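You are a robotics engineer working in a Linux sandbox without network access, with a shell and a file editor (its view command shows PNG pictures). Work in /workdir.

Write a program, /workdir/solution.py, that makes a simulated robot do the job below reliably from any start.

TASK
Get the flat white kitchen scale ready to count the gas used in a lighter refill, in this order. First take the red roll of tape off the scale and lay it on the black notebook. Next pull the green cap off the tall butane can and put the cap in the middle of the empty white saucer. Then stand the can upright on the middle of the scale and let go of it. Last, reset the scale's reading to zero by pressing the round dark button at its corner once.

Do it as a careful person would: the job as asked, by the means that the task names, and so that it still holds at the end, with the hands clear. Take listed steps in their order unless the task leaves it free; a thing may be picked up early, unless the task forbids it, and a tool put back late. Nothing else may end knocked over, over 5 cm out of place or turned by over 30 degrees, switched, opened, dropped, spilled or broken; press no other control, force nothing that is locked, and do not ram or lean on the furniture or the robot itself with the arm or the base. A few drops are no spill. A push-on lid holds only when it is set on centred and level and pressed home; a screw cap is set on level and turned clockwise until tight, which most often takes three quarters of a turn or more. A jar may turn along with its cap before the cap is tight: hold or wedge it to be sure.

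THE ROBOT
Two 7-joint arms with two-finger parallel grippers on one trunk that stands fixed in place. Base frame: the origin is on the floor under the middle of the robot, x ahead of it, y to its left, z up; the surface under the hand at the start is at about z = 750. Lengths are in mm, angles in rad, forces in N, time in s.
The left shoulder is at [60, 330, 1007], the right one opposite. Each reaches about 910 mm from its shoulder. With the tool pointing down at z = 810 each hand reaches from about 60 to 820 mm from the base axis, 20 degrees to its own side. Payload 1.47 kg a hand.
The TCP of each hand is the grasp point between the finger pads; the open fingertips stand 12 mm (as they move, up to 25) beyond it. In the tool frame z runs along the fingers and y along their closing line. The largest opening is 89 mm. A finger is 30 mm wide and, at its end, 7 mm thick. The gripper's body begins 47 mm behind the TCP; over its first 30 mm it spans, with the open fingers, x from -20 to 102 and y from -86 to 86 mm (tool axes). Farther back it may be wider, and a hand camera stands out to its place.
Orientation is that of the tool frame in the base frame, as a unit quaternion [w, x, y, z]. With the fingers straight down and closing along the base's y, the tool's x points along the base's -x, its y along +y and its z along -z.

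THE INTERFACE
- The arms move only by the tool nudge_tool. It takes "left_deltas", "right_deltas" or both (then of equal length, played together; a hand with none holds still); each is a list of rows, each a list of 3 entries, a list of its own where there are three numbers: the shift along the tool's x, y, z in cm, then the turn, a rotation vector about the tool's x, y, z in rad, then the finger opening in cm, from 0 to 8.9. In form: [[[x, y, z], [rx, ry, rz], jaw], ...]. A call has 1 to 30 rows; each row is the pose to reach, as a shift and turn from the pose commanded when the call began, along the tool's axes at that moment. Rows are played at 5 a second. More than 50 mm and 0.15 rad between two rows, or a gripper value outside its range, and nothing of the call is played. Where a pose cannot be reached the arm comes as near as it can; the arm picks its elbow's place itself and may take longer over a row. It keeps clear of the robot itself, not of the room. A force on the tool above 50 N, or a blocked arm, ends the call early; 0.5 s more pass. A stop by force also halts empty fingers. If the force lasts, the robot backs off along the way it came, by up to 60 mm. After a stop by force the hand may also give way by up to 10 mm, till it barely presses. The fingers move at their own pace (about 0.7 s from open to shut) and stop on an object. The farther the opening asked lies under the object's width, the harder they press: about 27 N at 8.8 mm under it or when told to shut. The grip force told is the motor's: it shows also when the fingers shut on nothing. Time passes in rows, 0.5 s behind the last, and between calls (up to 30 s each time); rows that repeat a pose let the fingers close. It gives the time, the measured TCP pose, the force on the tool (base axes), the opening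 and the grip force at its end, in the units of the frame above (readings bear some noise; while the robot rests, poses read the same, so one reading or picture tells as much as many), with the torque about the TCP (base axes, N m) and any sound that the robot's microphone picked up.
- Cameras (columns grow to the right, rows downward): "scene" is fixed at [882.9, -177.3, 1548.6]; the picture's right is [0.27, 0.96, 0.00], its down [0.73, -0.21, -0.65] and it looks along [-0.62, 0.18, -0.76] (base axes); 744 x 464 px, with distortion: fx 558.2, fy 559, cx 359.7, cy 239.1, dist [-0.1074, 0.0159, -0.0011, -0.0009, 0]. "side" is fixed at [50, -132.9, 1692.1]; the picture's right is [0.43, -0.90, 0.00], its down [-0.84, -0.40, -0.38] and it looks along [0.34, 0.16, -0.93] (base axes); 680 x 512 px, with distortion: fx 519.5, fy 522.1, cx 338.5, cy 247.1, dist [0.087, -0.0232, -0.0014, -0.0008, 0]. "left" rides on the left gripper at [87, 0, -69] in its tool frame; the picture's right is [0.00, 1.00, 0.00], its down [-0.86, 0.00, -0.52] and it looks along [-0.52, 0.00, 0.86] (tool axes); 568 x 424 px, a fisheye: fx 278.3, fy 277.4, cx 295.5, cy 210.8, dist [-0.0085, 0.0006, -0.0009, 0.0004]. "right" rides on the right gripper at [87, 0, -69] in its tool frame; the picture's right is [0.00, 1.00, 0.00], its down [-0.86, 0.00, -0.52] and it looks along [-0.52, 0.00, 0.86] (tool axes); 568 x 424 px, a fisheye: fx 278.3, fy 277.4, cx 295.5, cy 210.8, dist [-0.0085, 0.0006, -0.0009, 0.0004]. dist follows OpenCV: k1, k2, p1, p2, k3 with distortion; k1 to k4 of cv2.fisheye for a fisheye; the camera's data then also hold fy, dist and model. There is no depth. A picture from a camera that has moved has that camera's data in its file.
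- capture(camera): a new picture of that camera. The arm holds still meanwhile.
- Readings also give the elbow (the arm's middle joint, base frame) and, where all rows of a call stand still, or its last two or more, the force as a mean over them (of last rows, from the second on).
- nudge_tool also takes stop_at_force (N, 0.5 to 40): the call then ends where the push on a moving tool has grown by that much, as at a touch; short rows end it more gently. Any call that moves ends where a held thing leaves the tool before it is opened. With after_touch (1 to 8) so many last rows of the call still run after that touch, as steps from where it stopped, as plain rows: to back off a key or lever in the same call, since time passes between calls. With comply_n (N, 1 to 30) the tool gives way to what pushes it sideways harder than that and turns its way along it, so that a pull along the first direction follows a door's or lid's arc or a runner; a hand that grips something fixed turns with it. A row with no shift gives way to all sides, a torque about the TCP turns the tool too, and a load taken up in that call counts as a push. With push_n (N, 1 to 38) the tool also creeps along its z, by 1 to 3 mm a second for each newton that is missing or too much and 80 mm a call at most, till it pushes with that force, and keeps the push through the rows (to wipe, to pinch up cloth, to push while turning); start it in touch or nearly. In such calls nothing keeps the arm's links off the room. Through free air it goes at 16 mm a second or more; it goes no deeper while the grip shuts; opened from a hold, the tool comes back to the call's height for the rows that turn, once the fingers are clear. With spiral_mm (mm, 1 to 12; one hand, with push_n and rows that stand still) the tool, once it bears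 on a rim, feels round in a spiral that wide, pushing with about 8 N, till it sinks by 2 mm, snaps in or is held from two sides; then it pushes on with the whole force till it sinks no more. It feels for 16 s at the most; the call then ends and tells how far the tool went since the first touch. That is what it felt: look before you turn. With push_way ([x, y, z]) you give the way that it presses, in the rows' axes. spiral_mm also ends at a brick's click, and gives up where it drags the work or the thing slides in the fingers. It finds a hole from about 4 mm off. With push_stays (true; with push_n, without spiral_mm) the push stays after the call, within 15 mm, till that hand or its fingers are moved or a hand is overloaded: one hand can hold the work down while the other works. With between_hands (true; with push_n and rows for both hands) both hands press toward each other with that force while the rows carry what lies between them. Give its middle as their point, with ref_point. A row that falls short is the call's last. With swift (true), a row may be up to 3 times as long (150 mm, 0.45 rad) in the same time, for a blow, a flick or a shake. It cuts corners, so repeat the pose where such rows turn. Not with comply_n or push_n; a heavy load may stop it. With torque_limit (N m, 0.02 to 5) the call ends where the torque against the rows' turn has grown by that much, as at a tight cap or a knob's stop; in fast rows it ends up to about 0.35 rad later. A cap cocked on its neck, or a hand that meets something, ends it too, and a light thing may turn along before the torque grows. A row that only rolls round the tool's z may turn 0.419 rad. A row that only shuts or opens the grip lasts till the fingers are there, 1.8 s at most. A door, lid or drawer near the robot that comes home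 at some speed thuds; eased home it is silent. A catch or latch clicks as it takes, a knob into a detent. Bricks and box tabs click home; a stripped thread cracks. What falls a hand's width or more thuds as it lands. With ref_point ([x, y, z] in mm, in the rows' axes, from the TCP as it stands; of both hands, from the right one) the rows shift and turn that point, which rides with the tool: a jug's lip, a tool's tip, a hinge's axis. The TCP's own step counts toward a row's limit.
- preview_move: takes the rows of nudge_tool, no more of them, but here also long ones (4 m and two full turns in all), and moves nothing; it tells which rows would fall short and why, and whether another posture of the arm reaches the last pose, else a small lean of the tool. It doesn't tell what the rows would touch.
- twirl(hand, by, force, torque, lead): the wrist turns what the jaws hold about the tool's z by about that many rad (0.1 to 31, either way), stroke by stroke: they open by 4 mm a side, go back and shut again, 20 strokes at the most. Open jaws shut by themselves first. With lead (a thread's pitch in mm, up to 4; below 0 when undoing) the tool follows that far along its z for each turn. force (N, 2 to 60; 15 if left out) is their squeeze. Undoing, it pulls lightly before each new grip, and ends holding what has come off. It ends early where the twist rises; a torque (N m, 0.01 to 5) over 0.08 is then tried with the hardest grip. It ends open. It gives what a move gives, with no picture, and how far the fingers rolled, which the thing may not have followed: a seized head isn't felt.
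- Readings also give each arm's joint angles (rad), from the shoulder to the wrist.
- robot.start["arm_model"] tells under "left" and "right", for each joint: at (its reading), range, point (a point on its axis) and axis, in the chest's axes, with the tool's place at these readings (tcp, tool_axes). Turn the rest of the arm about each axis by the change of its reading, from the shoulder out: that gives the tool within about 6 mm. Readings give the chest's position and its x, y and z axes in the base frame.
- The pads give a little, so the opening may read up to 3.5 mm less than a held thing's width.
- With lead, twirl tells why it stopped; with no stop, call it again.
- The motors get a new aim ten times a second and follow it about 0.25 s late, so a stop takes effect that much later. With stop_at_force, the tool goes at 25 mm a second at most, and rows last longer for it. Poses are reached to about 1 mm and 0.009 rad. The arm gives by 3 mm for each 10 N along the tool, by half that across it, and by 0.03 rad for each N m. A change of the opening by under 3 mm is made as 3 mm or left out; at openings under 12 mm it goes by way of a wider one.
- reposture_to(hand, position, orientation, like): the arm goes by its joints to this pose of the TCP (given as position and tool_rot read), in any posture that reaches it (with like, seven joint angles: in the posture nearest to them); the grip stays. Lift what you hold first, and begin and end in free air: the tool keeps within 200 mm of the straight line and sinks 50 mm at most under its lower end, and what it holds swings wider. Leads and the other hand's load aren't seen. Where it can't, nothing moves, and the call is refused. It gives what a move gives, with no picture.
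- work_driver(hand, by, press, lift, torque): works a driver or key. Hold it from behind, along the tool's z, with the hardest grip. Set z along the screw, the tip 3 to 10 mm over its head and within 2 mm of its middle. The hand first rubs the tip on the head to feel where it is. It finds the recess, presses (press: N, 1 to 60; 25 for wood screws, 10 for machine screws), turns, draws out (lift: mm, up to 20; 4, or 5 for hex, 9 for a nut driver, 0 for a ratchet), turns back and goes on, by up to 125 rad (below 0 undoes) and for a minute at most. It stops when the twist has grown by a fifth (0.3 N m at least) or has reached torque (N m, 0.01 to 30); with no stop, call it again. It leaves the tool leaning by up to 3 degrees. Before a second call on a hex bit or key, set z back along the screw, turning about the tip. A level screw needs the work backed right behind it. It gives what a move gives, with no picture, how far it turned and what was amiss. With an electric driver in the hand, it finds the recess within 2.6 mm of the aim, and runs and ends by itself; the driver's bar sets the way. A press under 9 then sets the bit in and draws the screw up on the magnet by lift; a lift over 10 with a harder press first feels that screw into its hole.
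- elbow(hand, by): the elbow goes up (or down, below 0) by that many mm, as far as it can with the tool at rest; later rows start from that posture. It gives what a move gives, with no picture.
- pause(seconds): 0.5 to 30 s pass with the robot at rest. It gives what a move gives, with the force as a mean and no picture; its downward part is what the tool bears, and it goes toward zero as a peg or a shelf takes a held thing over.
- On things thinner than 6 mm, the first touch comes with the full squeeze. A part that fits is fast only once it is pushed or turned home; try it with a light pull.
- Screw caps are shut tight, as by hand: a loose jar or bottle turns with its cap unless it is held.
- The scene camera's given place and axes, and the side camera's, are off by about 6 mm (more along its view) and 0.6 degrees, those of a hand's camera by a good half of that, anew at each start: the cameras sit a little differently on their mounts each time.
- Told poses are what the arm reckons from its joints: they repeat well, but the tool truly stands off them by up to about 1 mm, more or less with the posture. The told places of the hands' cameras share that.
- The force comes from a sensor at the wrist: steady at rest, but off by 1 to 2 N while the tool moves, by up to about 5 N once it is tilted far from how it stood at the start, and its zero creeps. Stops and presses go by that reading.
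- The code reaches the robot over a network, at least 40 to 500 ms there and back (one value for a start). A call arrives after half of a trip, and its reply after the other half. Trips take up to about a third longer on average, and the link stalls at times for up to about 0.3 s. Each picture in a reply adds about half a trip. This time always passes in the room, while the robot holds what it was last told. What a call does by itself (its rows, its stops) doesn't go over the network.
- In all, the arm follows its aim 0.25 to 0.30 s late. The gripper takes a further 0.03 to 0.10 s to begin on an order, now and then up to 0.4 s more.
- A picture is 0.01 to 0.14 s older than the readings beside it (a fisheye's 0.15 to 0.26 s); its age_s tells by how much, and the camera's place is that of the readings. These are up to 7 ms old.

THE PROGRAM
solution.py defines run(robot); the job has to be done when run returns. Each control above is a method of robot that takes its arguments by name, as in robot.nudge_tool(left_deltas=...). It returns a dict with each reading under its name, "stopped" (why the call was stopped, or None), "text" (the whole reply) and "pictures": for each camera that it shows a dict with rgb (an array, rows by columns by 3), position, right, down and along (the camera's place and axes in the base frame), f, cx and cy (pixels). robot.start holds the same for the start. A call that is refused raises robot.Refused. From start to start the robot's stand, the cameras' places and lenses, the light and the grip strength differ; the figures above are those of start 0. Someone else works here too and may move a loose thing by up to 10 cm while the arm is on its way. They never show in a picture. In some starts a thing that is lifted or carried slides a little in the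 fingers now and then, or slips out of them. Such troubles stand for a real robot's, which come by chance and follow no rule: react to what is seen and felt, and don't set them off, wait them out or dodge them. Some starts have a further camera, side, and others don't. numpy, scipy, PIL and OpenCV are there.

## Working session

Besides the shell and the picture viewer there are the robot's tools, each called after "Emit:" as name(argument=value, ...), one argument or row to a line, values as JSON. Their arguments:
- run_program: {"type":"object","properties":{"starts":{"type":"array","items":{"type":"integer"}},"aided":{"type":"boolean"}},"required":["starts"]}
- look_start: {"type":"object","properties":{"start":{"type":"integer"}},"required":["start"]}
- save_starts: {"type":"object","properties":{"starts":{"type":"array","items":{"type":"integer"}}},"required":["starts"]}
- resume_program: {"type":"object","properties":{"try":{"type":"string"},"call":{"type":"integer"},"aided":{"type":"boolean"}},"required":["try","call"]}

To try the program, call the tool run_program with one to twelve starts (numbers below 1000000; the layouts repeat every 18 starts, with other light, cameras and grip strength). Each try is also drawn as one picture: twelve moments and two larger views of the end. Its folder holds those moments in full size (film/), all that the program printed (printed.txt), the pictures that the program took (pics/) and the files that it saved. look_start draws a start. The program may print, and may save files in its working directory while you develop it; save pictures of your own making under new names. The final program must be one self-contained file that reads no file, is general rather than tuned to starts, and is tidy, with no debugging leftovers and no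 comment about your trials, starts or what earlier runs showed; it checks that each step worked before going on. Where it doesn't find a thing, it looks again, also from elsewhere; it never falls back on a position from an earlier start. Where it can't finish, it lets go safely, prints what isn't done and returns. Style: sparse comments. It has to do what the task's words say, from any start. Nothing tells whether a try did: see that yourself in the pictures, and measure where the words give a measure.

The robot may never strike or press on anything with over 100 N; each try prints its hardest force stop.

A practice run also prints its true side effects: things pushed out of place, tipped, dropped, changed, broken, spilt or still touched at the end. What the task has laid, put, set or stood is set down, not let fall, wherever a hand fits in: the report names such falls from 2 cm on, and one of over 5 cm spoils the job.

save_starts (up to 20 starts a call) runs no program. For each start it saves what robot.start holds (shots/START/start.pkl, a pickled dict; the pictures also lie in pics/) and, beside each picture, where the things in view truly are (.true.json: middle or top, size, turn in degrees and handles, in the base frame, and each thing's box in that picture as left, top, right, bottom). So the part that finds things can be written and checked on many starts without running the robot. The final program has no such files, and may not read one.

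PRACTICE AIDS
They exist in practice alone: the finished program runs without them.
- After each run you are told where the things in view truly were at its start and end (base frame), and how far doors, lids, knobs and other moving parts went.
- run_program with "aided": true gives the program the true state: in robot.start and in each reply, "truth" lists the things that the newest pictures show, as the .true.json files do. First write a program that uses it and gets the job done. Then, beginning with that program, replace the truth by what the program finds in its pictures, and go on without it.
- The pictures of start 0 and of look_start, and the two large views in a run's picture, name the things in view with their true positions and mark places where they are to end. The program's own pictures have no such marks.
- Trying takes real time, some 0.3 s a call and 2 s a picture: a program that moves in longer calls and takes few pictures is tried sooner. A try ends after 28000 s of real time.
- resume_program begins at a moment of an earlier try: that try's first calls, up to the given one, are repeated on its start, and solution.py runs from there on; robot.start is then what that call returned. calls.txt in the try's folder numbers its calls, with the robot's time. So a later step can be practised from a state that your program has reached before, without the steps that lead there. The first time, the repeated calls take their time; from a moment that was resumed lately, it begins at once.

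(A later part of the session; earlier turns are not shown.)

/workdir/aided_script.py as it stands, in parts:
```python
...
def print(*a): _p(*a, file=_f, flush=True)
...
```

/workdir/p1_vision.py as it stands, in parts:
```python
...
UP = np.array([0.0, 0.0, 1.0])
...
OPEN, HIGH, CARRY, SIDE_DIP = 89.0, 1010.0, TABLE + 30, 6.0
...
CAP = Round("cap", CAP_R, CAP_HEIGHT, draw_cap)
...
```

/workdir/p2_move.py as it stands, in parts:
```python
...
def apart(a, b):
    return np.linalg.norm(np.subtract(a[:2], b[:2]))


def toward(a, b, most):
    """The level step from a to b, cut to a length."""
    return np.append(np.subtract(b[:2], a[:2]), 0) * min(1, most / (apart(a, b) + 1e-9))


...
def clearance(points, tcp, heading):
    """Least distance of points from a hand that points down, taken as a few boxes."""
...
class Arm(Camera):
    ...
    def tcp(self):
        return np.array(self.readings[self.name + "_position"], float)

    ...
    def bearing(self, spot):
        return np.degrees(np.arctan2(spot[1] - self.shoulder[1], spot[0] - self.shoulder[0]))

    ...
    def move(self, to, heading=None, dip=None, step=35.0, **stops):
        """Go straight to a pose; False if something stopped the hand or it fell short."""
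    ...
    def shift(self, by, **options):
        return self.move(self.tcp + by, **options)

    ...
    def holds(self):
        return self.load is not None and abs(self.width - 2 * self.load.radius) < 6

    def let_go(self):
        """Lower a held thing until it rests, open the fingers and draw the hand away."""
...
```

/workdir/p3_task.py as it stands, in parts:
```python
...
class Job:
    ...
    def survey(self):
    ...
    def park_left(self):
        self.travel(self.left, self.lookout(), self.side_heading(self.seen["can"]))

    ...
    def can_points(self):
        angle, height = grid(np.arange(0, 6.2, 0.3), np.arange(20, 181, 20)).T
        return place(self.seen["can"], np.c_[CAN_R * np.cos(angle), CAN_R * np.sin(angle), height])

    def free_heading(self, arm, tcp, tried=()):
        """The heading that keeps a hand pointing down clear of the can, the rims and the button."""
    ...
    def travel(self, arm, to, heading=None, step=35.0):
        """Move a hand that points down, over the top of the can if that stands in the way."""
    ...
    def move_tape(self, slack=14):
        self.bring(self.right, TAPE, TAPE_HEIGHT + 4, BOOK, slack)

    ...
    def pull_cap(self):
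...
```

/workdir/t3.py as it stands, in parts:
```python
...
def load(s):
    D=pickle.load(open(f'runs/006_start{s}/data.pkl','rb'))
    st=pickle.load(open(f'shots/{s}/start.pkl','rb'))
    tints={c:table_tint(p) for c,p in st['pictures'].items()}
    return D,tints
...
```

View /workdir/v/a.png

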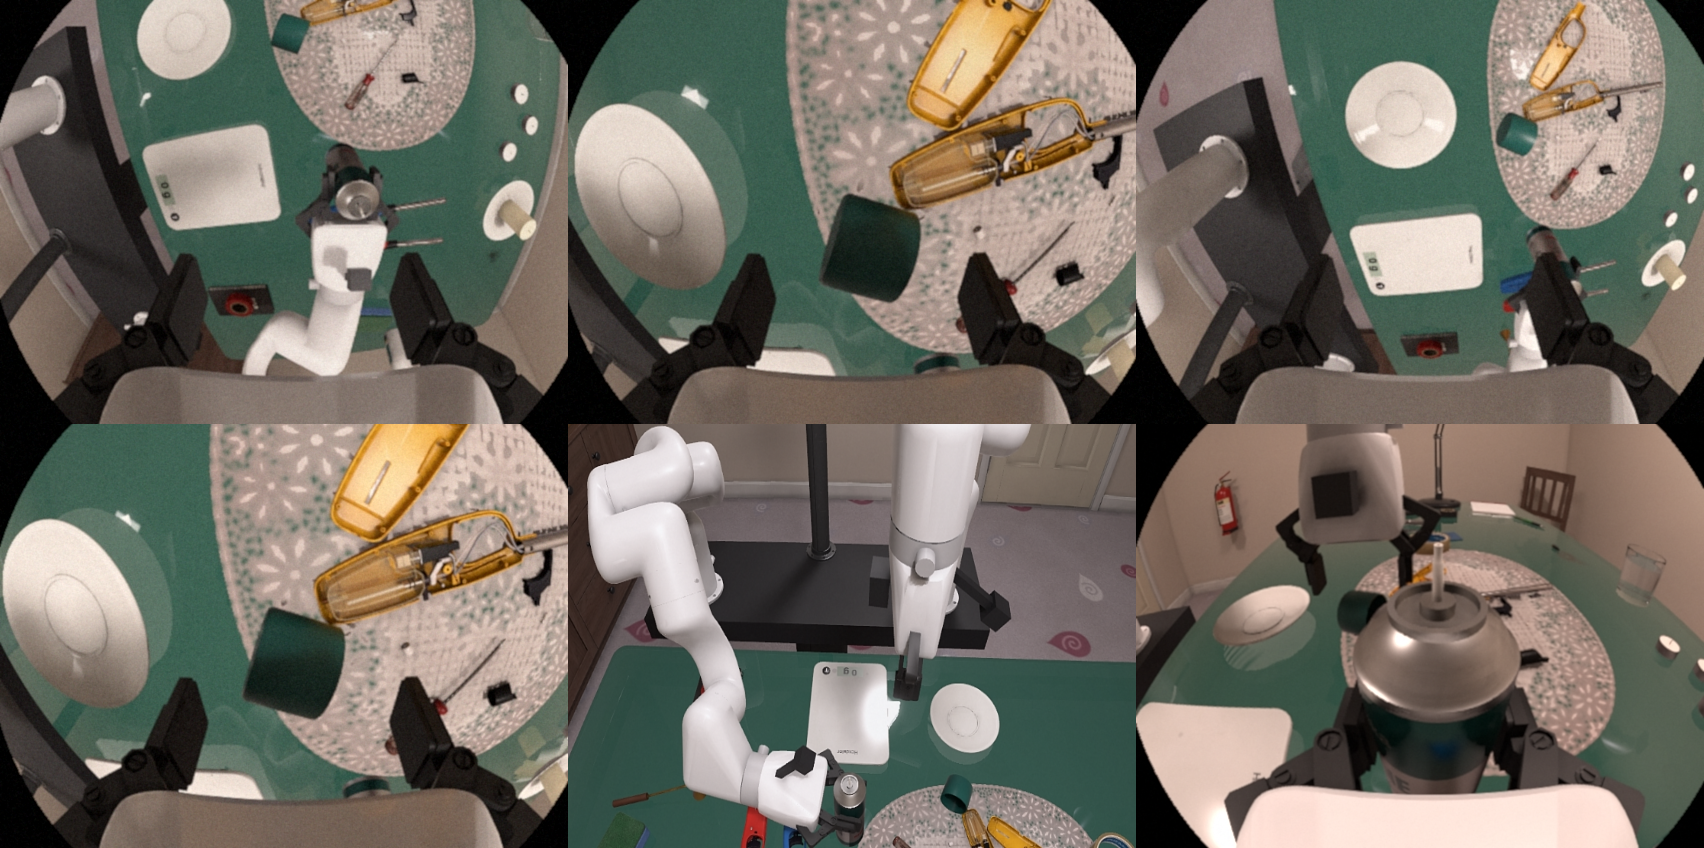

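```bash
cd /workdir && python - <<'EOF'
import pickle
D = pickle.load(open('runs/006_start2/data.pkl','rb'))
print(type(D), len(D), D[0].keys() if isinstance(D[0], dict) else [type(x) for x in D[0]])
import json,glob
t=json.load(open(glob.glob('shots/0/pics/*scene.true.json')[0] if glob.glob('shots/0/pics/*scene.true.json') else glob.glob('shots/0/*scene.true.json')[0]))
t = t['things'] if isinstance(t,dict) and 'things' in t else t
print([x for x in t if x['name']=='can cap'])
EOF
sed -n 1,200p aided_script.py | grep -n "truth" | head
```

```text
<class 'list'> 49 dict_keys(['cam', 'pic', 'truth', 'seen', 'state'])
[{'name': 'can cap', 'centre': [618.0, 7.0, 911.0], 'size': [54.0, 54.0, 39.0], 'yaw': -90.0, 'tilt': 1, 'foot_top_z': [891.0, 931.0], 'box': [424, 360, 469, 412]}]
50:        self.truth = {t['name']: t for t in robot.start['truth']['things']} if isinstance(robot.start['truth'], dict) else {t['name']: t for t in robot.start['truth']}
55:        tr = r.get('truth') or []
58:            o = self.truth.get(t['name'])
61:            self.truth[t['name']] = t
63:            DATA.append(dict(cam=kw['camera'], pic=r['pictures'][kw['camera']], truth=dict(self.truth), seen=[t['name'] for t in tr], state={k: v for k, v in self.last.items() if k.startswith(('left_', 'right_'))}))
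80:        return np.array(io.truth[n].get('centre', io.truth[n].get('top')))
137:        print(L.pos, L.read('contact_force'), L.read('grip_width'), L.read('grip_force'), R.pos, R.read('contact_force'), r['stopped'], io.truth['can cap']['foot_top_z'], io.truth['butane can']['foot_top_z'])
174:    T('kitchen scale tare button'); print(io.truth['kitchen scale tare button'])
```

```bash
cd /workdir && cat > collect.py <<'EOF'

# ---- data collection: drop the cap along its way and photograph it
import pickle as _pk
np.set_printoptions(suppress=True, precision=0)
def run(robot):
    rng = np.random.default_rng(int(sum(robot.start['left_position']) * 10))
    job = Job(robot); job.survey(); job.move_tape(); job.pull_cap()
    L, R, D, T = job.left, job.right, [], {}
    can = job.seen['can']
    def snap(cam, tag):
        r = robot.capture(camera=cam.name); tr = r['truth']; tr = tr['things'] if isinstance(tr, dict) else tr
        names = [t['name'] for t in tr]; T.update({t['name']: t for t in tr})
        D.append(dict(cam=cam.name, tag=tag, pic=r['pictures'][cam.name], cap=T.get('can cap'), seen='can cap' in names, tint=cam.tint,
                      mount=getattr(cam, 'mount', None), readings={k: v for k, v in L.readings.items() if k.startswith(('left_', 'right_'))}, things=dict(job.seen)))
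    for n in range(5):
        top = can[:3] + UP * 218
        side = top + toward(top, job.seen['saucer'], 90)
        end = np.append(job.seen['saucer'][:2], 810)
        u = rng.uniform(0.6 * (n < 4), 2.8)
        L.move([*L.tcp[:2], 990]); L.move(top + UP * 10, R.heading)
        a, b, step = (top - UP * 25, top, 13) if u < 1 else (top, side, 25) if u < 2 else (side, end, 25)
        L.move(a)
        pts = np.linspace(a, b, int(np.linalg.norm(b - a) / step) + 2)[1:]
        k = int((u % 1) * len(pts))
        r = robot.nudge_tool(left_deltas=[[list((p - L.tcp) @ L.axes / 10), [0, 0, 0], 4.0 if i < k else 5.7] for i, p in enumerate(pts[:k + 3])])
        L.readings.update(r); L.jaw = OPEN; L.load = None; L.move([*L.tcp[:2], 1010]); job.park_left()
        for cam in job.cameras: snap(cam, 'far')
        cap = T['can cap']; c = np.array(cap['centre'])
        print(f'u={u:.1f} rel', c - [*can[:2], 750], 'tilt', cap['tilt'], 'yaw', cap['yaw'], 'heard' if 'heard' in r['text'] else '')
        if c[2] > 830 or c[2] < 740 or apart(c, L.shoulder) > 690: break
        lying = 45 < cap['tilt'] < 135
        grip = c + UP * (11 if lying else 8)
        if lying:
            hs = [h for h in cap['yaw'] + 90 + 180 * np.arange(-3, 3) if abs(h - L.bearing(c)) < 165]
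            h = max(hs, key=lambda h: min(40, clearance(job.can_points(), grip, h)) - abs(h - L.heading) / 100)
        else: h = job.free_heading(L, grip)
        job.travel(L, [*c[:2], 1000], h); snap(L, 'high')
        if clearance(job.can_points(), grip, h) < 12 or (apart(c, can) < 170 and c[1] < can[1]): print('   too near'); break
        L.move(grip + UP * 110); snap(L, 'mid'); L.move(grip + UP * 45); snap(L, 'hover')
        ok = L.move(grip, stop_at_force=6); snap(L, 'grip')
        if not (ok and L.grip(CAP)): print('   no grip', L.width); break
        L.shift(UP * 35); snap(L, 'held'); print('   held', L.width, np.array(T['can cap']['centre']) - L.tcp, T['can cap']['tilt'])
        if not L.holds(): break
        if n == 3 or rng.random() < 0.2:
            job.travel(L, end + UP * 10, job.free_heading(L, end), 25); L.let_go(); robot.pause(seconds=4); L.shift(UP * 70); snap(L, 'saucer')
            print('   in saucer', np.array(T['can cap']['centre']) - job.seen['saucer'][:3], T['can cap']['tilt']); break
    _pk.dump(D, open('data.pkl', 'wb'))
EOF
cat p1_vision.py p2_move.py p3_task.py collect.py > solution.py; python -m py_compile solution.py
```

```text
(no output)
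```

Emit:
run_program(
  starts=[31,32,33,34,35,36,37,38,39,40],
  aided=true,
)

```text
start 31: the program crashed; ended at 80 s after 51 calls; force stops 0; side effects: butane can is still touched; picture: runs/011_start31/film.png
truly, at the start (base frame, mm): insulating tape middle [418.0, 50.0, 777.0], turned -90.0 degrees; notebook middle [380.0, -250.0, 756.0], turned -90.0 degrees; butane can middle [619.0, 58.0, 828.0], turned -90.0 degrees; kitchen scale pan top [418.0, 50.0, 768.0], turned -90.0 degrees; kitchen scale tare button middle [314.0, -5.0, 769.0], slid to -0.0 (shut 0.0, open 2.0); can cap middle [618.0, 57.0, 911.0], turned -90.0 degrees; parts saucer middle [410.0, 300.0, 760.0], turned -90.0 degrees; kitchen scale middle [400.0, 50.0, 759.0], turned -90.0 degrees; lighter cover middle [625.0, -43.0, 764.0], turned 3.0 degrees; lighter cover middle [635.0, -117.0, 764.0], turned -4.0 degrees; gas lighter middle [681.0, -40.0, 757.0], turned 3.0 degrees; small screwdriver middle [675.0, 193.0, 758.0], turned 51.0 degrees; lighter trigger middle [648.0, -39.0, 759.0], turned -90.0 degrees; gas lighter middle [692.0, -120.0, 757.0], turned -4.0 degrees; lighter trigger middle [658.0, -116.0, 759.0], turned -90.0 degrees; gas lighter middle [713.0, 317.0, 758.0], turned 12.0 degrees
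truly, at the end (base frame, mm): insulating tape middle [381.0, -254.0, 772.0], turned -110.0 degrees; notebook middle [380.0, -250.0, 756.0], turned -90.0 degrees; butane can middle [618.0, 59.0, 828.0], turned -90.0 degrees; kitchen scale pan top [418.0, 50.0, 768.0], turned -90.0 degrees; kitchen scale tare button middle [314.0, -5.0, 769.0], slid to -0.0 (shut 0.0, open 2.0); butane can stem middle [617.0, 58.0, 915.0], slid to -0.0 (shut 0.0, open 3.0); lighter cover middle [625.0, -43.0, 764.0], turned 3.0 degrees; lighter trigger middle [648.0, -39.0, 759.0], turned -90.0 degrees; gas lighter middle [681.0, -40.0, 757.0], turned 3.0 degrees; small screwdriver middle [675.0, 193.0, 758.0], turned 51.0 degrees; lighter collar middle [697.0, -46.0, 759.0], turned 5.0 degrees; lighter collar middle [740.0, 184.0, 759.0], turned -174.0 degrees; lighter cover middle [635.0, -117.0, 764.0], turned -4.0 degrees; lighter trigger middle [658.0, -116.0, 759.0], turned -90.0 degrees; gas lighter middle [692.0, -120.0, 757.0], turned -4.0 degrees; lighter collar middle [706.0, -128.0, 759.0], turned -2.0 degrees
truly, parts that move: kitchen scale tare button slides from 0 (shut) to 2 (open) mm: -0 at the start, -0 to -0 on the way, -0 at the end; yellow lighter flame lever turns from -14 (shut) to 14 (open) degrees: 0 at the start, 0 to 0 on the way, 0 at the end; yellow lighter gas lever slides from 0 (shut) to 4 (open) mm: -0 at the start, -0 to -0 on the way, -0 at the end; butane can stem slides from 0 (shut) to 3 (open) mm: -0 at the start, -0 to -0 on the way, -0 at the end
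Traceback (most recent call last):
  File "solution.py", line 881, in run
    cap = T['can cap']; c = np.array(cap['centre'])
          ~^^^^^^^^^^^
KeyError: 'can cap'

start 32: the program ran to its end; ended at 80 s after 62 calls; force stops 0; side effects: butane can is still touched; butane can/cap is still touched; picture: runs/011_start32/film.png
truly, at the start (base frame, mm): insulating tape middle [418.0, 100.0, 777.0], turned -90.0 degrees; notebook middle [380.0, -200.0, 756.0], turned -90.0 degrees; butane can middle [619.0, 108.0, 828.0], turned -90.0 degrees; kitchen scale pan top [418.0, 100.0, 768.0], turned -90.0 degrees; kitchen scale tare button middle [314.0, 45.0, 769.0], slid to -0.0 (shut 0.0, open 2.0); can cap middle [618.0, 107.0, 911.0], turned -90.0 degrees; parts saucer middle [410.0, 350.0, 760.0], turned -90.0 degrees; kitchen scale middle [400.0, 100.0, 759.0], turned -90.0 degrees; small screwdriver middle [675.0, 243.0, 758.0], turned 51.0 degrees; lighter cover middle [635.0, -67.0, 764.0], turned -4.0 degrees; gas lighter middle [713.0, 367.0, 758.0], turned 12.0 degrees; lighter cover middle [625.0, 7.0, 764.0], turned 3.0 degrees; lighter cover middle [648.0, 434.0, 755.0], turned 58.0 degrees; gas lighter middle [692.0, -70.0, 757.0], turned -4.0 degrees; lighter trigger middle [658.0, -66.0, 759.0], turned -90.0 degrees; gas lighter middle [681.0, 10.0, 757.0], turned 3.0 degrees
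truly, at the end (base frame, mm): insulating tape middle [378.0, -201.0, 772.0], turned -106.0 degrees; notebook middle [380.0, -200.0, 756.0], turned -90.0 degrees; butane can middle [619.0, 108.0, 828.0], turned -90.0 degrees; kitchen scale pan top [418.0, 100.0, 768.0], turned -90.0 degrees; kitchen scale tare button middle [314.0, 45.0, 769.0], slid to -0.0 (shut 0.0, open 2.0); can cap middle [482.0, 260.0, 776.0], turned -147.0 degrees; butane can stem middle [618.0, 107.0, 915.0], slid to -0.0 (shut 0.0, open 3.0); parts saucer middle [410.0, 350.0, 760.0], turned -90.0 degrees; lighter cover middle [625.0, 7.0, 764.0], turned 3.0 degrees; lighter trigger middle [648.0, 11.0, 759.0], turned -90.0 degrees; gas lighter middle [681.0, 10.0, 757.0], turned 3.0 degrees; small screwdriver middle [675.0, 243.0, 758.0], turned 51.0 degrees; lighter collar middle [697.0, 4.0, 759.0], turned 5.0 degrees; nozzle insulator middle [637.0, 295.0, 754.0], turned -62.0 degrees; yellow lighter flame lever middle [643.0, 336.0, 760.0], turned to 0.0 degrees (shut -14.0, open 14.0); kitchen scale middle [400.0, 100.0, 759.0], turned -90.0 degrees
truly, parts that move: kitchen scale tare button slides from 0 (shut) to 2 (open) mm: -0 at the start, -0 to -0 on the way, -0 at the end; yellow lighter gas lever slides from 0 (shut) to 4 (open) mm: -0 at the start, -0 to -0 on the way, -0 at the end; butane can stem slides from 0 (shut) to 3 (open) mm: -0 at the start, -0 to -0 on the way, -0 at the end; yellow lighter flame lever turns from -14 (shut) to 14 (open) degrees: 0 at the start, 0 to 0 on the way, 0 at the end
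u=2.7 rel [-136.  150.   26.] tilt 91 yaw -145.0 
   no grip 45.2

start 33: the program ran to its end; ended at 87 s after 74 calls; force stops 0; side effects: butane can is still touched; butane can/cap is still touched; picture: runs/011_start33/film.png
truly, at the start (base frame, mm): insulating tape middle [418.0, 50.0, 777.0], turned -90.0 degrees; notebook middle [380.0, -250.0, 756.0], turned -90.0 degrees; butane can middle [619.0, 58.0, 828.0], turned -90.0 degrees; kitchen scale pan top [418.0, 50.0, 768.0], turned -90.0 degrees; kitchen scale tare button middle [314.0, -5.0, 769.0], slid to -0.0 (shut 0.0, open 2.0); can cap middle [618.0, 57.0, 911.0], turned -90.0 degrees; lighter cover middle [635.0, -117.0, 764.0], turned -4.0 degrees; lighter cover middle [625.0, -43.0, 764.0], turned 3.0 degrees; kitchen scale middle [400.0, 50.0, 759.0], turned -90.0 degrees; gas lighter middle [692.0, -120.0, 757.0], turned -4.0 degrees; lighter trigger middle [658.0, -116.0, 759.0], turned -90.0 degrees; gas lighter middle [681.0, -40.0, 757.0], turned 3.0 degrees; lighter trigger middle [648.0, -39.0, 759.0], turned -90.0 degrees; candle snuffer middle [586.0, -317.0, 766.0], turned -78.0 degrees; parts saucer middle [410.0, 300.0, 760.0], turned -90.0 degrees; lighter collar middle [706.0, -128.0, 759.0], turned -2.0 degrees
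truly, at the end (base frame, mm): insulating tape middle [380.0, -253.0, 772.0], turned -105.0 degrees; notebook middle [380.0, -250.0, 756.0], turned -90.0 degrees; butane can middle [619.0, 58.0, 828.0], turned -90.0 degrees; kitchen scale pan top [418.0, 50.0, 768.0], turned -90.0 degrees; kitchen scale tare button middle [314.0, -5.0, 769.0], slid to -0.0 (shut 0.0, open 2.0); can cap middle [395.0, 286.0, 816.0], turned 75.0 degrees; butane can stem middle [619.0, 57.0, 915.0], slid to -0.0 (shut 0.0, open 3.0); parts saucer middle [410.0, 300.0, 760.0], turned -90.0 degrees; lighter cover middle [625.0, -43.0, 764.0], turned 3.0 degrees; gas lighter middle [681.0, -40.0, 757.0], turned 3.0 degrees; small screwdriver middle [675.0, 193.0, 758.0], turned 51.0 degrees; lighter collar middle [697.0, -46.0, 759.0], turned 5.0 degrees; lighter collar middle [740.0, 184.0, 759.0], turned -174.0 degrees; lighter cover middle [635.0, -117.0, 764.0], turned -4.0 degrees; gas lighter middle [692.0, -120.0, 757.0], turned -4.0 degrees; lighter collar middle [706.0, -128.0, 759.0], turned -2.0 degrees
truly, parts that move: kitchen scale tare button slides from 0 (shut) to 2 (open) mm: -0 at the start, -0 to -0 on the way, -0 at the end; yellow lighter flame lever turns from -14 (shut) to 14 (open) degrees: 0 at the start, 0 to 0 on the way, 0 at the end; blue lighter flame lever turns from -14 (shut) to 14 (open) degrees: 0 at the start, 0 to 0 on the way, 0 at the end; yellow lighter gas lever slides from 0 (shut) to 4 (open) mm: -0 at the start, -0 to -0 on the way, -0 at the end; butane can stem slides from 0 (shut) to 3 (open) mm: -0 at the start, -0 to -0 on the way, -0 at the end
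u=2.3 rel [-224.  228.   32.] tilt 91 yaw 75.0 heard
   held 44.7 [ -0.   0. -12.] 91

start 34: the program ran to its end; ended at 105 s after 84 calls; force stops 0; side effects: butane can is still touched; picture: runs/011_start34/film.png
truly, at the start (base frame, mm): insulating tape middle [418.0, 50.0, 777.0], turned -90.0 degrees; notebook middle [380.0, -250.0, 756.0], turned -90.0 degrees; butane can middle [619.0, 58.0, 828.0], turned -90.0 degrees; kitchen scale pan top [418.0, 50.0, 768.0], turned -90.0 degrees; kitchen scale tare button middle [314.0, -5.0, 769.0], slid to -0.0 (shut 0.0, open 2.0); can cap middle [618.0, 57.0, 911.0], turned -90.0 degrees; kitchen scale middle [400.0, 50.0, 759.0], turned -90.0 degrees; parts saucer middle [410.0, 300.0, 760.0], turned -90.0 degrees; lighter cover middle [635.0, -116.0, 764.0], turned -4.0 degrees; lighter cover middle [625.0, -43.0, 764.0], turned 3.0 degrees
truly, at the end (base frame, mm): insulating tape middle [380.0, -251.0, 772.0], turned -91.0 degrees; notebook middle [380.0, -250.0, 756.0], turned -90.0 degrees; butane can middle [618.0, 58.0, 828.0], turned -90.0 degrees; kitchen scale pan top [418.0, 50.0, 768.0], turned -90.0 degrees; kitchen scale tare button middle [314.0, -5.0, 769.0], slid to -0.0 (shut 0.0, open 2.0); butane can stem middle [618.0, 57.0, 915.0], slid to -0.0 (shut 0.0, open 3.0); lighter cover middle [625.0, -43.0, 764.0], turned 3.0 degrees; lighter trigger middle [648.0, -39.0, 759.0], turned -90.0 degrees; gas lighter middle [681.0, -40.0, 757.0], turned 3.0 degrees; small screwdriver middle [675.0, 193.0, 758.0], turned 51.0 degrees; nozzle insulator middle [637.0, 245.0, 754.0], turned -62.0 degrees; can cap middle [566.0, 315.0, 776.0], turned 20.0 degrees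; lighter collar middle [697.0, -46.0, 759.0], turned 6.0 degrees; kitchen scale middle [400.0, 50.0, 759.0], turned -90.0 degrees; yellow lighter flame lever middle [643.0, 286.0, 760.0], turned to 0.0 degrees (shut -14.0, open 14.0); parts saucer middle [410.0, 300.0, 760.0], turned -90.0 degrees
truly, parts that move: kitchen scale tare button slides from 0 (shut) to 2 (open) mm: -0 at the start, -0 to -0 on the way, -0 at the end; yellow lighter flame lever turns from -14 (shut) to 14 (open) degrees: 0 at the start, 0 to 0 on the way, 0 at the end; butane can stem slides from 0 (shut) to 3 (open) mm: -0 at the start, -0 to -0 on the way, -0 at the end
u=2.7 rel [-97. 107.  20.] tilt 180 yaw 161.0 
   held 46.0 [ 1.  1. -8.] 180
u=2.5 rel [-97. 108.  54.] tilt 180 yaw 162.0 heard
   no grip 39.6

start 35: the program crashed; ended at 72 s after 51 calls; force stops 0; side effects: butane can is still touched; picture: runs/011_start35/film.png
truly, at the start (base frame, mm): insulating tape middle [418.0, 50.0, 777.0], turned -90.0 degrees; notebook middle [380.0, -250.0, 756.0], turned -90.0 degrees; butane can middle [619.0, 58.0, 828.0], turned -90.0 degrees; kitchen scale pan top [418.0, 50.0, 768.0], turned -90.0 degrees; kitchen scale tare button middle [314.0, -5.0, 769.0], slid to -0.0 (shut 0.0, open 2.0); can cap middle [618.0, 57.0, 911.0], turned -90.0 degrees; parts saucer middle [410.0, 300.0, 760.0], turned -90.0 degrees; kitchen scale middle [400.0, 50.0, 759.0], turned -90.0 degrees; lighter cover middle [635.0, -117.0, 764.0], turned -4.0 degrees; lighter cover middle [625.0, -43.0, 764.0], turned 3.0 degrees; gas lighter middle [681.0, -40.0, 757.0], turned 3.0 degrees; gas lighter middle [692.0, -120.0, 757.0], turned -4.0 degrees; lighter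 trigger middle [658.0, -116.0, 759.0], turned -90.0 degrees; lighter trigger middle [648.0, -39.0, 759.0], turned -90.0 degrees; small screwdriver middle [675.0, 193.0, 758.0], turned 51.0 degrees; lighter collar middle [697.0, -46.0, 759.0], turned 5.0 degrees
truly, at the end (base frame, mm): insulating tape middle [377.0, -253.0, 772.0], turned -110.0 degrees; notebook middle [380.0, -250.0, 756.0], turned -90.0 degrees; butane can middle [620.0, 58.0, 828.0], turned -91.0 degrees; kitchen scale pan top [418.0, 50.0, 768.0], turned -90.0 degrees; kitchen scale tare button middle [314.0, -5.0, 769.0], slid to -0.0 (shut 0.0, open 2.0); butane can stem middle [620.0, 56.0, 915.0], slid to -0.0 (shut 0.0, open 3.0); lighter cover middle [625.0, -43.0, 764.0], turned 3.0 degrees; lighter trigger middle [648.0, -39.0, 759.0], turned -90.0 degrees; gas lighter middle [681.0, -40.0, 757.0], turned 3.0 degrees; small screwdriver middle [675.0, 193.0, 758.0], turned 51.0 degrees; lighter collar middle [697.0, -46.0, 759.0], turned 5.0 degrees; lighter collar middle [740.0, 184.0, 759.0], turned -174.0 degrees; lighter cover middle [635.0, -117.0, 764.0], turned -4.0 degrees; lighter trigger middle [658.0, -116.0, 759.0], turned -90.0 degrees; gas lighter middle [692.0, -120.0, 757.0], turned -4.0 degrees; lighter collar middle [706.0, -128.0, 759.0], turned -2.0 degrees
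truly, parts that move: kitchen scale tare button slides from 0 (shut) to 2 (open) mm: -0 at the start, -0 to -0 on the way, -0 at the end; yellow lighter flame lever turns from -14 (shut) to 14 (open) degrees: 0 at the start, 0 to 0 on the way, 0 at the end; yellow lighter gas lever slides from 0 (shut) to 4 (open) mm: -0 at the start, -0 to -0 on the way, -0 at the end; butane can stem slides from 0 (shut) to 3 (open) mm: -0 at the start, -0 to -0 on the way, -0 at the end
Traceback (most recent call last):
  File "solution.py", line 881, in run
    cap = T['can cap']; c = np.array(cap['centre'])
          ~^^^^^^^^^^^
KeyError: 'can cap'

start 36: the program ran to its end; ended at 70 s after 54 calls; force stops 0; side effects: butane can is still touched; picture: runs/011_start36/film.png
truly, at the start (base frame, mm): insulating tape middle [418.0, 0.0, 777.0], turned -90.0 degrees; notebook middle [380.0, -300.0, 756.0], turned -90.0 degrees; butane can middle [619.0, 8.0, 828.0], turned -90.0 degrees; kitchen scale pan top [418.0, 0.0, 768.0], turned -90.0 degrees; kitchen scale tare button middle [314.0, -55.0, 769.0], slid to -0.0 (shut 0.0, open 2.0); can cap middle [618.0, 7.0, 911.0], turned -90.0 degrees; kitchen scale middle [400.0, 0.0, 759.0], turned -90.0 degrees; parts saucer middle [410.0, 250.0, 760.0], turned -90.0 degrees; lighter cover middle [625.0, -93.0, 764.0], turned 3.0 degrees; lighter cover middle [635.0, -166.0, 764.0], turned -4.0 degrees; gas lighter middle [681.0, -90.0, 757.0], turned 3.0 degrees; lighter trigger middle [648.0, -89.0, 759.0], turned -90.0 degrees; gas lighter middle [692.0, -170.0, 757.0], turned -4.0 degrees; lighter trigger middle [658.0, -165.0, 759.0], turned -90.0 degrees
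truly, at the end (base frame, mm): insulating tape middle [380.0, -303.0, 772.0], turned -109.0 degrees; notebook middle [380.0, -300.0, 756.0], turned -90.0 degrees; butane can middle [620.0, 8.0, 828.0], turned -90.0 degrees; kitchen scale pan top [418.0, 0.0, 768.0], turned -90.0 degrees; kitchen scale tare button middle [314.0, -55.0, 769.0], slid to -0.0 (shut 0.0, open 2.0); can cap middle [619.0, 7.0, 913.0], turned -87.0 degrees; lighter cover middle [625.0, -93.0, 764.0], turned 3.0 degrees; lighter trigger middle [648.0, -89.0, 759.0], turned -90.0 degrees; gas lighter middle [681.0, -90.0, 757.0], turned 3.0 degrees; small screwdriver middle [675.0, 143.0, 758.0], turned 51.0 degrees; lighter collar middle [697.0, -96.0, 759.0], turned 6.0 degrees; lighter collar middle [740.0, 134.0, 759.0], turned -174.0 degrees; lighter cover middle [635.0, -166.0, 764.0], turned -4.0 degrees; lighter trigger middle [658.0, -165.0, 759.0], turned -90.0 degrees; gas lighter middle [692.0, -170.0, 757.0], turned -4.0 degrees; lighter collar middle [706.0, -178.0, 759.0], turned -1.0 degrees
truly, parts that move: kitchen scale tare button slides from 0 (shut) to 2 (open) mm: -0 at the start, -0 to -0 on the way, -0 at the end; yellow lighter flame lever turns from -14 (shut) to 14 (open) degrees: 0 at the start, 0 to 0 on the way, 0 at the end; yellow lighter gas lever slides from 0 (shut) to 4 (open) mm: -0 at the start, -0 to -0 on the way, -0 at the end; butane can stem slides from 0 (shut) to 3 (open) mm: -0 at the start, -0 to -0 on the way, -0 at the end
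u=0.7 rel [ -1.  -2. 163.] tilt 1 yaw -87.0

start 37: the program ran to its end; ended at 85 s after 63 calls; force stops 0; side effects: butane can is still touched; butane can/cap is still touched; picture: runs/011_start37/film.png
truly, at the start (base frame, mm): insulating tape middle [418.0, 100.0, 777.0], turned -90.0 degrees; notebook middle [380.0, -200.0, 756.0], turned -90.0 degrees; butane can middle [619.0, 108.0, 828.0], turned -90.0 degrees; kitchen scale pan top [418.0, 100.0, 768.0], turned -90.0 degrees; kitchen scale tare button middle [314.0, 45.0, 769.0], slid to -0.0 (shut 0.0, open 2.0); can cap middle [618.0, 107.0, 911.0], turned -90.0 degrees; kitchen scale middle [400.0, 100.0, 759.0], turned -90.0 degrees; parts saucer middle [410.0, 350.0, 760.0], turned -90.0 degrees
truly, at the end (base frame, mm): notebook middle [380.0, -200.0, 756.0], turned -90.0 degrees; butane can middle [618.0, 108.0, 828.0], turned -89.0 degrees; kitchen scale pan top [418.0, 100.0, 768.0], turned -90.0 degrees; kitchen scale tare button middle [314.0, 45.0, 769.0], slid to -0.0 (shut 0.0, open 2.0); can cap middle [519.0, 217.0, 770.0], turned -43.0 degrees; butane can stem middle [618.0, 106.0, 915.0], slid to -0.0 (shut 0.0, open 3.0); lighter cover middle [625.0, 7.0, 764.0], turned 3.0 degrees; small screwdriver middle [675.0, 243.0, 758.0], turned 51.0 degrees; lighter trigger middle [648.0, 11.0, 759.0], turned -90.0 degrees; gas lighter middle [681.0, 10.0, 757.0], turned 3.0 degrees; nozzle insulator middle [637.0, 295.0, 754.0], turned -62.0 degrees; lighter collar middle [697.0, 4.0, 759.0], turned 5.0 degrees; kitchen scale middle [400.0, 100.0, 759.0], turned -90.0 degrees; yellow lighter flame lever middle [643.0, 336.0, 760.0], turned to 0.0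 degrees (shut -14.0, open 14.0); parts saucer middle [410.0, 350.0, 760.0], turned -90.0 degrees; yellow lighter gas lever middle [649.0, 351.0, 762.0], slid to -0.0 (shut 0.0, open 4.0)
truly, parts that move: kitchen scale tare button slides from 0 (shut) to 2 (open) mm: -0 at the start, -0 to -0 on the way, -0 at the end; yellow lighter flame lever turns from -14 (shut) to 14 (open) degrees: 0 at the start, 0 to 0 on the way, 0 at the end; yellow lighter gas lever slides from 0 (shut) to 4 (open) mm: -0 at the start, -0 to -0 on the way, -0 at the end; yellow lighter igniter button slides from 0 (shut) to 4 (open) mm: -0 at the start, -0 to -0 on the way, -0 at the end; butane can stem slides from 0 (shut) to 3 (open) mm: -0 at the start, -0 to -0 on the way, -0 at the end
u=2.0 rel [-98. 109.  20.] tilt 0 yaw -44.0 heard
   no grip 45.6

start 38: the program ran to its end; ended at 87 s after 53 calls; force stops 0; side effects: butane can is still touched; picture: runs/011_start38/film.png
truly, at the start (base frame, mm): insulating tape middle [418.0, 50.0, 777.0], turned -90.0 degrees; notebook middle [380.0, -250.0, 756.0], turned -90.0 degrees; butane can middle [619.0, 58.0, 828.0], turned -90.0 degrees; kitchen scale pan top [418.0, 50.0, 768.0], turned -90.0 degrees; kitchen scale tare button middle [314.0, -5.0, 769.0], slid to -0.0 (shut 0.0, open 2.0); can cap middle [618.0, 57.0, 911.0], turned -90.0 degrees; kitchen scale middle [400.0, 50.0, 759.0], turned -90.0 degrees; parts saucer middle [410.0, 300.0, 760.0], turned -90.0 degrees; lighter cover middle [625.0, -43.0, 764.0], turned 3.0 degrees; lighter cover middle [635.0, -117.0, 764.0], turned -4.0 degrees; gas lighter middle [681.0, -40.0, 757.0], turned 3.0 degrees; gas lighter middle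 [692.0, -120.0, 757.0], turned -4.0 degrees; lighter trigger middle [648.0, -39.0, 759.0], turned -90.0 degrees; lighter trigger middle [658.0, -116.0, 759.0], turned -90.0 degrees
truly, at the end (base frame, mm): insulating tape middle [379.0, -255.0, 772.0], turned -110.0 degrees; notebook middle [380.0, -250.0, 756.0], turned -90.0 degrees; butane can middle [619.0, 58.0, 828.0], turned -90.0 degrees; kitchen scale pan top [418.0, 50.0, 768.0], turned -90.0 degrees; kitchen scale tare button middle [314.0, -5.0, 769.0], slid to -0.0 (shut 0.0, open 2.0); butane can stem middle [618.0, 56.0, 915.0], slid to -0.0 (shut 0.0, open 3.0); can cap middle [554.0, 61.0, 776.0], turned -4.0 degrees; lighter cover middle [625.0, -43.0, 764.0], turned 3.0 degrees; gas lighter middle [681.0, -40.0, 757.0], turned 3.0 degrees; small screwdriver middle [675.0, 193.0, 758.0], turned 51.0 degrees; lighter collar middle [697.0, -46.0, 759.0], turned 5.0 degrees; lighter collar middle [740.0, 184.0, 759.0], turned -174.0 degrees; lighter cover middle [635.0, -117.0, 764.0], turned -4.0 degrees; lighter trigger middle [658.0, -116.0, 759.0], turned -90.0 degrees; gas lighter middle [692.0, -120.0, 757.0], turned -4.0 degrees; nozzle insulator middle [637.0, 245.0, 754.0], turned -62.0 degrees
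truly, parts that move: kitchen scale tare button slides from 0 (shut) to 2 (open) mm: -0 at the start, -0 to -0 on the way, -0 at the end; yellow lighter flame lever turns from -14 (shut) to 14 (open) degrees: 0 at the start, 0 to 0 on the way, 0 at the end; yellow lighter gas lever slides from 0 (shut) to 4 (open) mm: -0 at the start, -0 to -0 on the way, -0 at the end; butane can stem slides from 0 (shut) to 3 (open) mm: -0 at the start, -0 to -0 on the way, -0 at the end
u=1.4 rel [-66.   4.  26.] tilt 91 yaw -4.0 heard
   too near

start 39: the program ran to its end; ended at 136 s after 126 calls; force stops 0; side effects: butane can is still touched; butane can/cap was dropped, not set down; picture: runs/011_start39/film.png
truly, at the start (base frame, mm): insulating tape middle [418.0, 0.0, 777.0], turned -90.0 degrees; notebook middle [380.0, -300.0, 756.0], turned -90.0 degrees; butane can middle [619.0, 8.0, 828.0], turned -90.0 degrees; kitchen scale pan top [418.0, 0.0, 768.0], turned -90.0 degrees; kitchen scale tare button middle [314.0, -55.0, 769.0], slid to -0.0 (shut 0.0, open 2.0); can cap middle [618.0, 7.0, 911.0], turned -90.0 degrees; kitchen scale middle [400.0, 0.0, 759.0], turned -90.0 degrees; parts saucer middle [410.0, 250.0, 760.0], turned -90.0 degrees; small screwdriver middle [675.0, 143.0, 758.0], turned 51.0 degrees
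truly, at the end (base frame, mm): insulating tape middle [380.0, -304.0, 772.0], turned -108.0 degrees; notebook middle [380.0, -300.0, 756.0], turned -90.0 degrees; butane can middle [618.0, 8.0, 828.0], turned -90.0 degrees; kitchen scale pan top [418.0, 0.0, 768.0], turned -90.0 degrees; kitchen scale tare button middle [314.0, -55.0, 769.0], slid to -0.0 (shut 0.0, open 2.0); butane can stem middle [618.0, 7.0, 915.0], slid to -0.0 (shut 0.0, open 3.0); nozzle insulator middle [636.0, 194.0, 754.0], turned -60.0 degrees; small screwdriver middle [675.0, 143.0, 758.0], turned 51.0 degrees; yellow lighter flame lever middle [643.0, 236.0, 760.0], turned to 0.0 degrees (shut -14.0, open 14.0); can cap middle [524.0, 216.0, 770.0], turned 79.0 degrees; yellow lighter gas lever middle [649.0, 251.0, 762.0], slid to -0.0 (shut 0.0, open 4.0); yellow lighter igniter button middle [658.0, 263.0, 760.0], slid to -0.0 (shut 0.0, open 4.0); gas lighter middle [713.0, 267.0, 758.0], turned 11.0 degrees; gas hose middle [680.0, 261.0, 757.0]; lighter cover middle [625.0, -93.0, 764.0], turned 3.0 degrees; lighter trigger middle [648.0, -89.0, 759.0], turned -90.0 degrees
truly, parts that move: kitchen scale tare button slides from 0 (shut) to 2 (open) mm: -0 at the start, -0 to -0 on the way, -0 at the end; yellow lighter flame lever turns from -14 (shut) to 14 (open) degrees: 0 at the start, 0 to 0 on the way, 0 at the end; yellow lighter gas lever slides from 0 (shut) to 4 (open) mm: -0 at the start, -0 to -0 on the way, -0 at the end; butane can stem slides from 0 (shut) to 3 (open) mm: -0 at the start, -0 to -0 on the way, -0 at the end; yellow lighter igniter button slides from 0 (shut) to 4 (open) mm: -0 at the start, -0 to -0 on the way, -0 at the end
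u=1.3 rel [-132.  105.   26.] tilt 91 yaw 13.0 heard
   held 46.0 [ -0.   1. -11.] 91
u=1.8 rel [-20. 185.  20.] tilt 180 yaw 170.0 heard
   held 47.3 [ 0.  0. -8.] 180
u=2.4 rel [-15. 163.  20.] tilt 0 yaw 84.0 heard
   held 47.3 [-0. -0. -8.] 0
u=1.6 rel [-16. 163.  55.] tilt 0 yaw 84.0 
   no grip 39.3

start 40: the program crashed; ended at 89 s after 54 calls; force stops 0; side effects: butane can is still touched; picture: runs/011_start40/film.png
truly, at the start (base frame, mm): insulating tape middle [418.0, 100.0, 777.0], turned -90.0 degrees; notebook middle [380.0, -200.0, 756.0], turned -90.0 degrees; butane can middle [619.0, 108.0, 828.0], turned -90.0 degrees; kitchen scale pan top [418.0, 100.0, 768.0], turned -90.0 degrees; kitchen scale tare button middle [314.0, 45.0, 769.0], slid to -0.0 (shut 0.0, open 2.0); can cap middle [618.0, 107.0, 911.0], turned -90.0 degrees; kitchen scale middle [400.0, 100.0, 759.0], turned -90.0 degrees; parts saucer middle [410.0, 350.0, 760.0], turned -90.0 degrees; lighter cover middle [635.0, -67.0, 764.0], turned -4.0 degrees; lighter cover middle [625.0, 7.0, 764.0], turned 3.0 degrees; candle snuffer middle [586.0, -267.0, 766.0], turned -78.0 degrees; gas lighter middle [692.0, -70.0, 757.0], turned -4.0 degrees; lighter trigger middle [658.0, -66.0, 759.0], turned -90.0 degrees; gas lighter middle [681.0, 10.0, 757.0], turned 3.0 degrees; lighter trigger middle [648.0, 11.0, 759.0], turned -90.0 degrees
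truly, at the end (base frame, mm): insulating tape middle [380.0, -202.0, 772.0], turned -110.0 degrees; notebook middle [380.0, -200.0, 756.0], turned -90.0 degrees; butane can middle [617.0, 109.0, 828.0], turned -89.0 degrees; kitchen scale pan top [418.0, 100.0, 768.0], turned -90.0 degrees; kitchen scale tare button middle [314.0, 45.0, 769.0], slid to -0.0 (shut 0.0, open 2.0); butane can stem middle [616.0, 107.0, 915.0], slid to -0.0 (shut 0.0, open 3.0); lighter cover middle [625.0, 7.0, 764.0], turned 3.0 degrees; lighter trigger middle [648.0, 11.0, 759.0], turned -90.0 degrees; gas lighter middle [681.0, 10.0, 757.0], turned 3.0 degrees; small screwdriver middle [675.0, 243.0, 758.0], turned 51.0 degrees; lighter collar middle [697.0, 4.0, 759.0], turned 5.0 degrees; lighter collar middle [740.0, 234.0, 759.0], turned -174.0 degrees; lighter cover middle [635.0, -67.0, 764.0], turned -4.0 degrees; lighter trigger middle [658.0, -66.0, 759.0], turned -90.0 degrees; gas lighter middle [692.0, -70.0, 757.0], turned -4.0 degrees; nozzle insulator middle [637.0, 295.0, 754.0], turned -62.0 degrees
truly, parts that move: kitchen scale tare button slides from 0 (shut) to 2 (open) mm: -0 at the start, -0 to -0 on the way, -0 at the end; yellow lighter flame lever turns from -14 (shut) to 14 (open) degrees: 0 at the start, 0 to 0 on the way, 0 at the end; yellow lighter gas lever slides from 0 (shut) to 4 (open) mm: -0 at the start, -0 to -0 on the way, -0 at the end; butane can stem slides from 0 (shut) to 3 (open) mm: -0 at the start, -0 to -0 on the way, -0 at the end
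Traceback (most recent call last):
  File "solution.py", line 881, in run
    cap = T['can cap']; c = np.array(cap['centre'])
          ~^^^^^^^^^^^
KeyError: 'can cap'
```

```bash
cd /workdir && python - <<'EOF'
from PIL import Image
import numpy as np, glob
rows=[]
for s in (31,35,40):
    fs=sorted(glob.glob(f'runs/011_start{s}/film/*.png'))
    im=np.array(Image.open(f'runs/011_start{s}/film.png').convert('RGB'))
    print(s, im.shape, len(fs))
    rows.append(im[400:1000])
Image.fromarray(np.vstack(rows)).resize((1024,1440)).save('v/a.png')
EOF
```

```text
31 (1000, 1280, 3) 12
35 (1000, 1280, 3) 12
40 (1000, 1280, 3) 12
```

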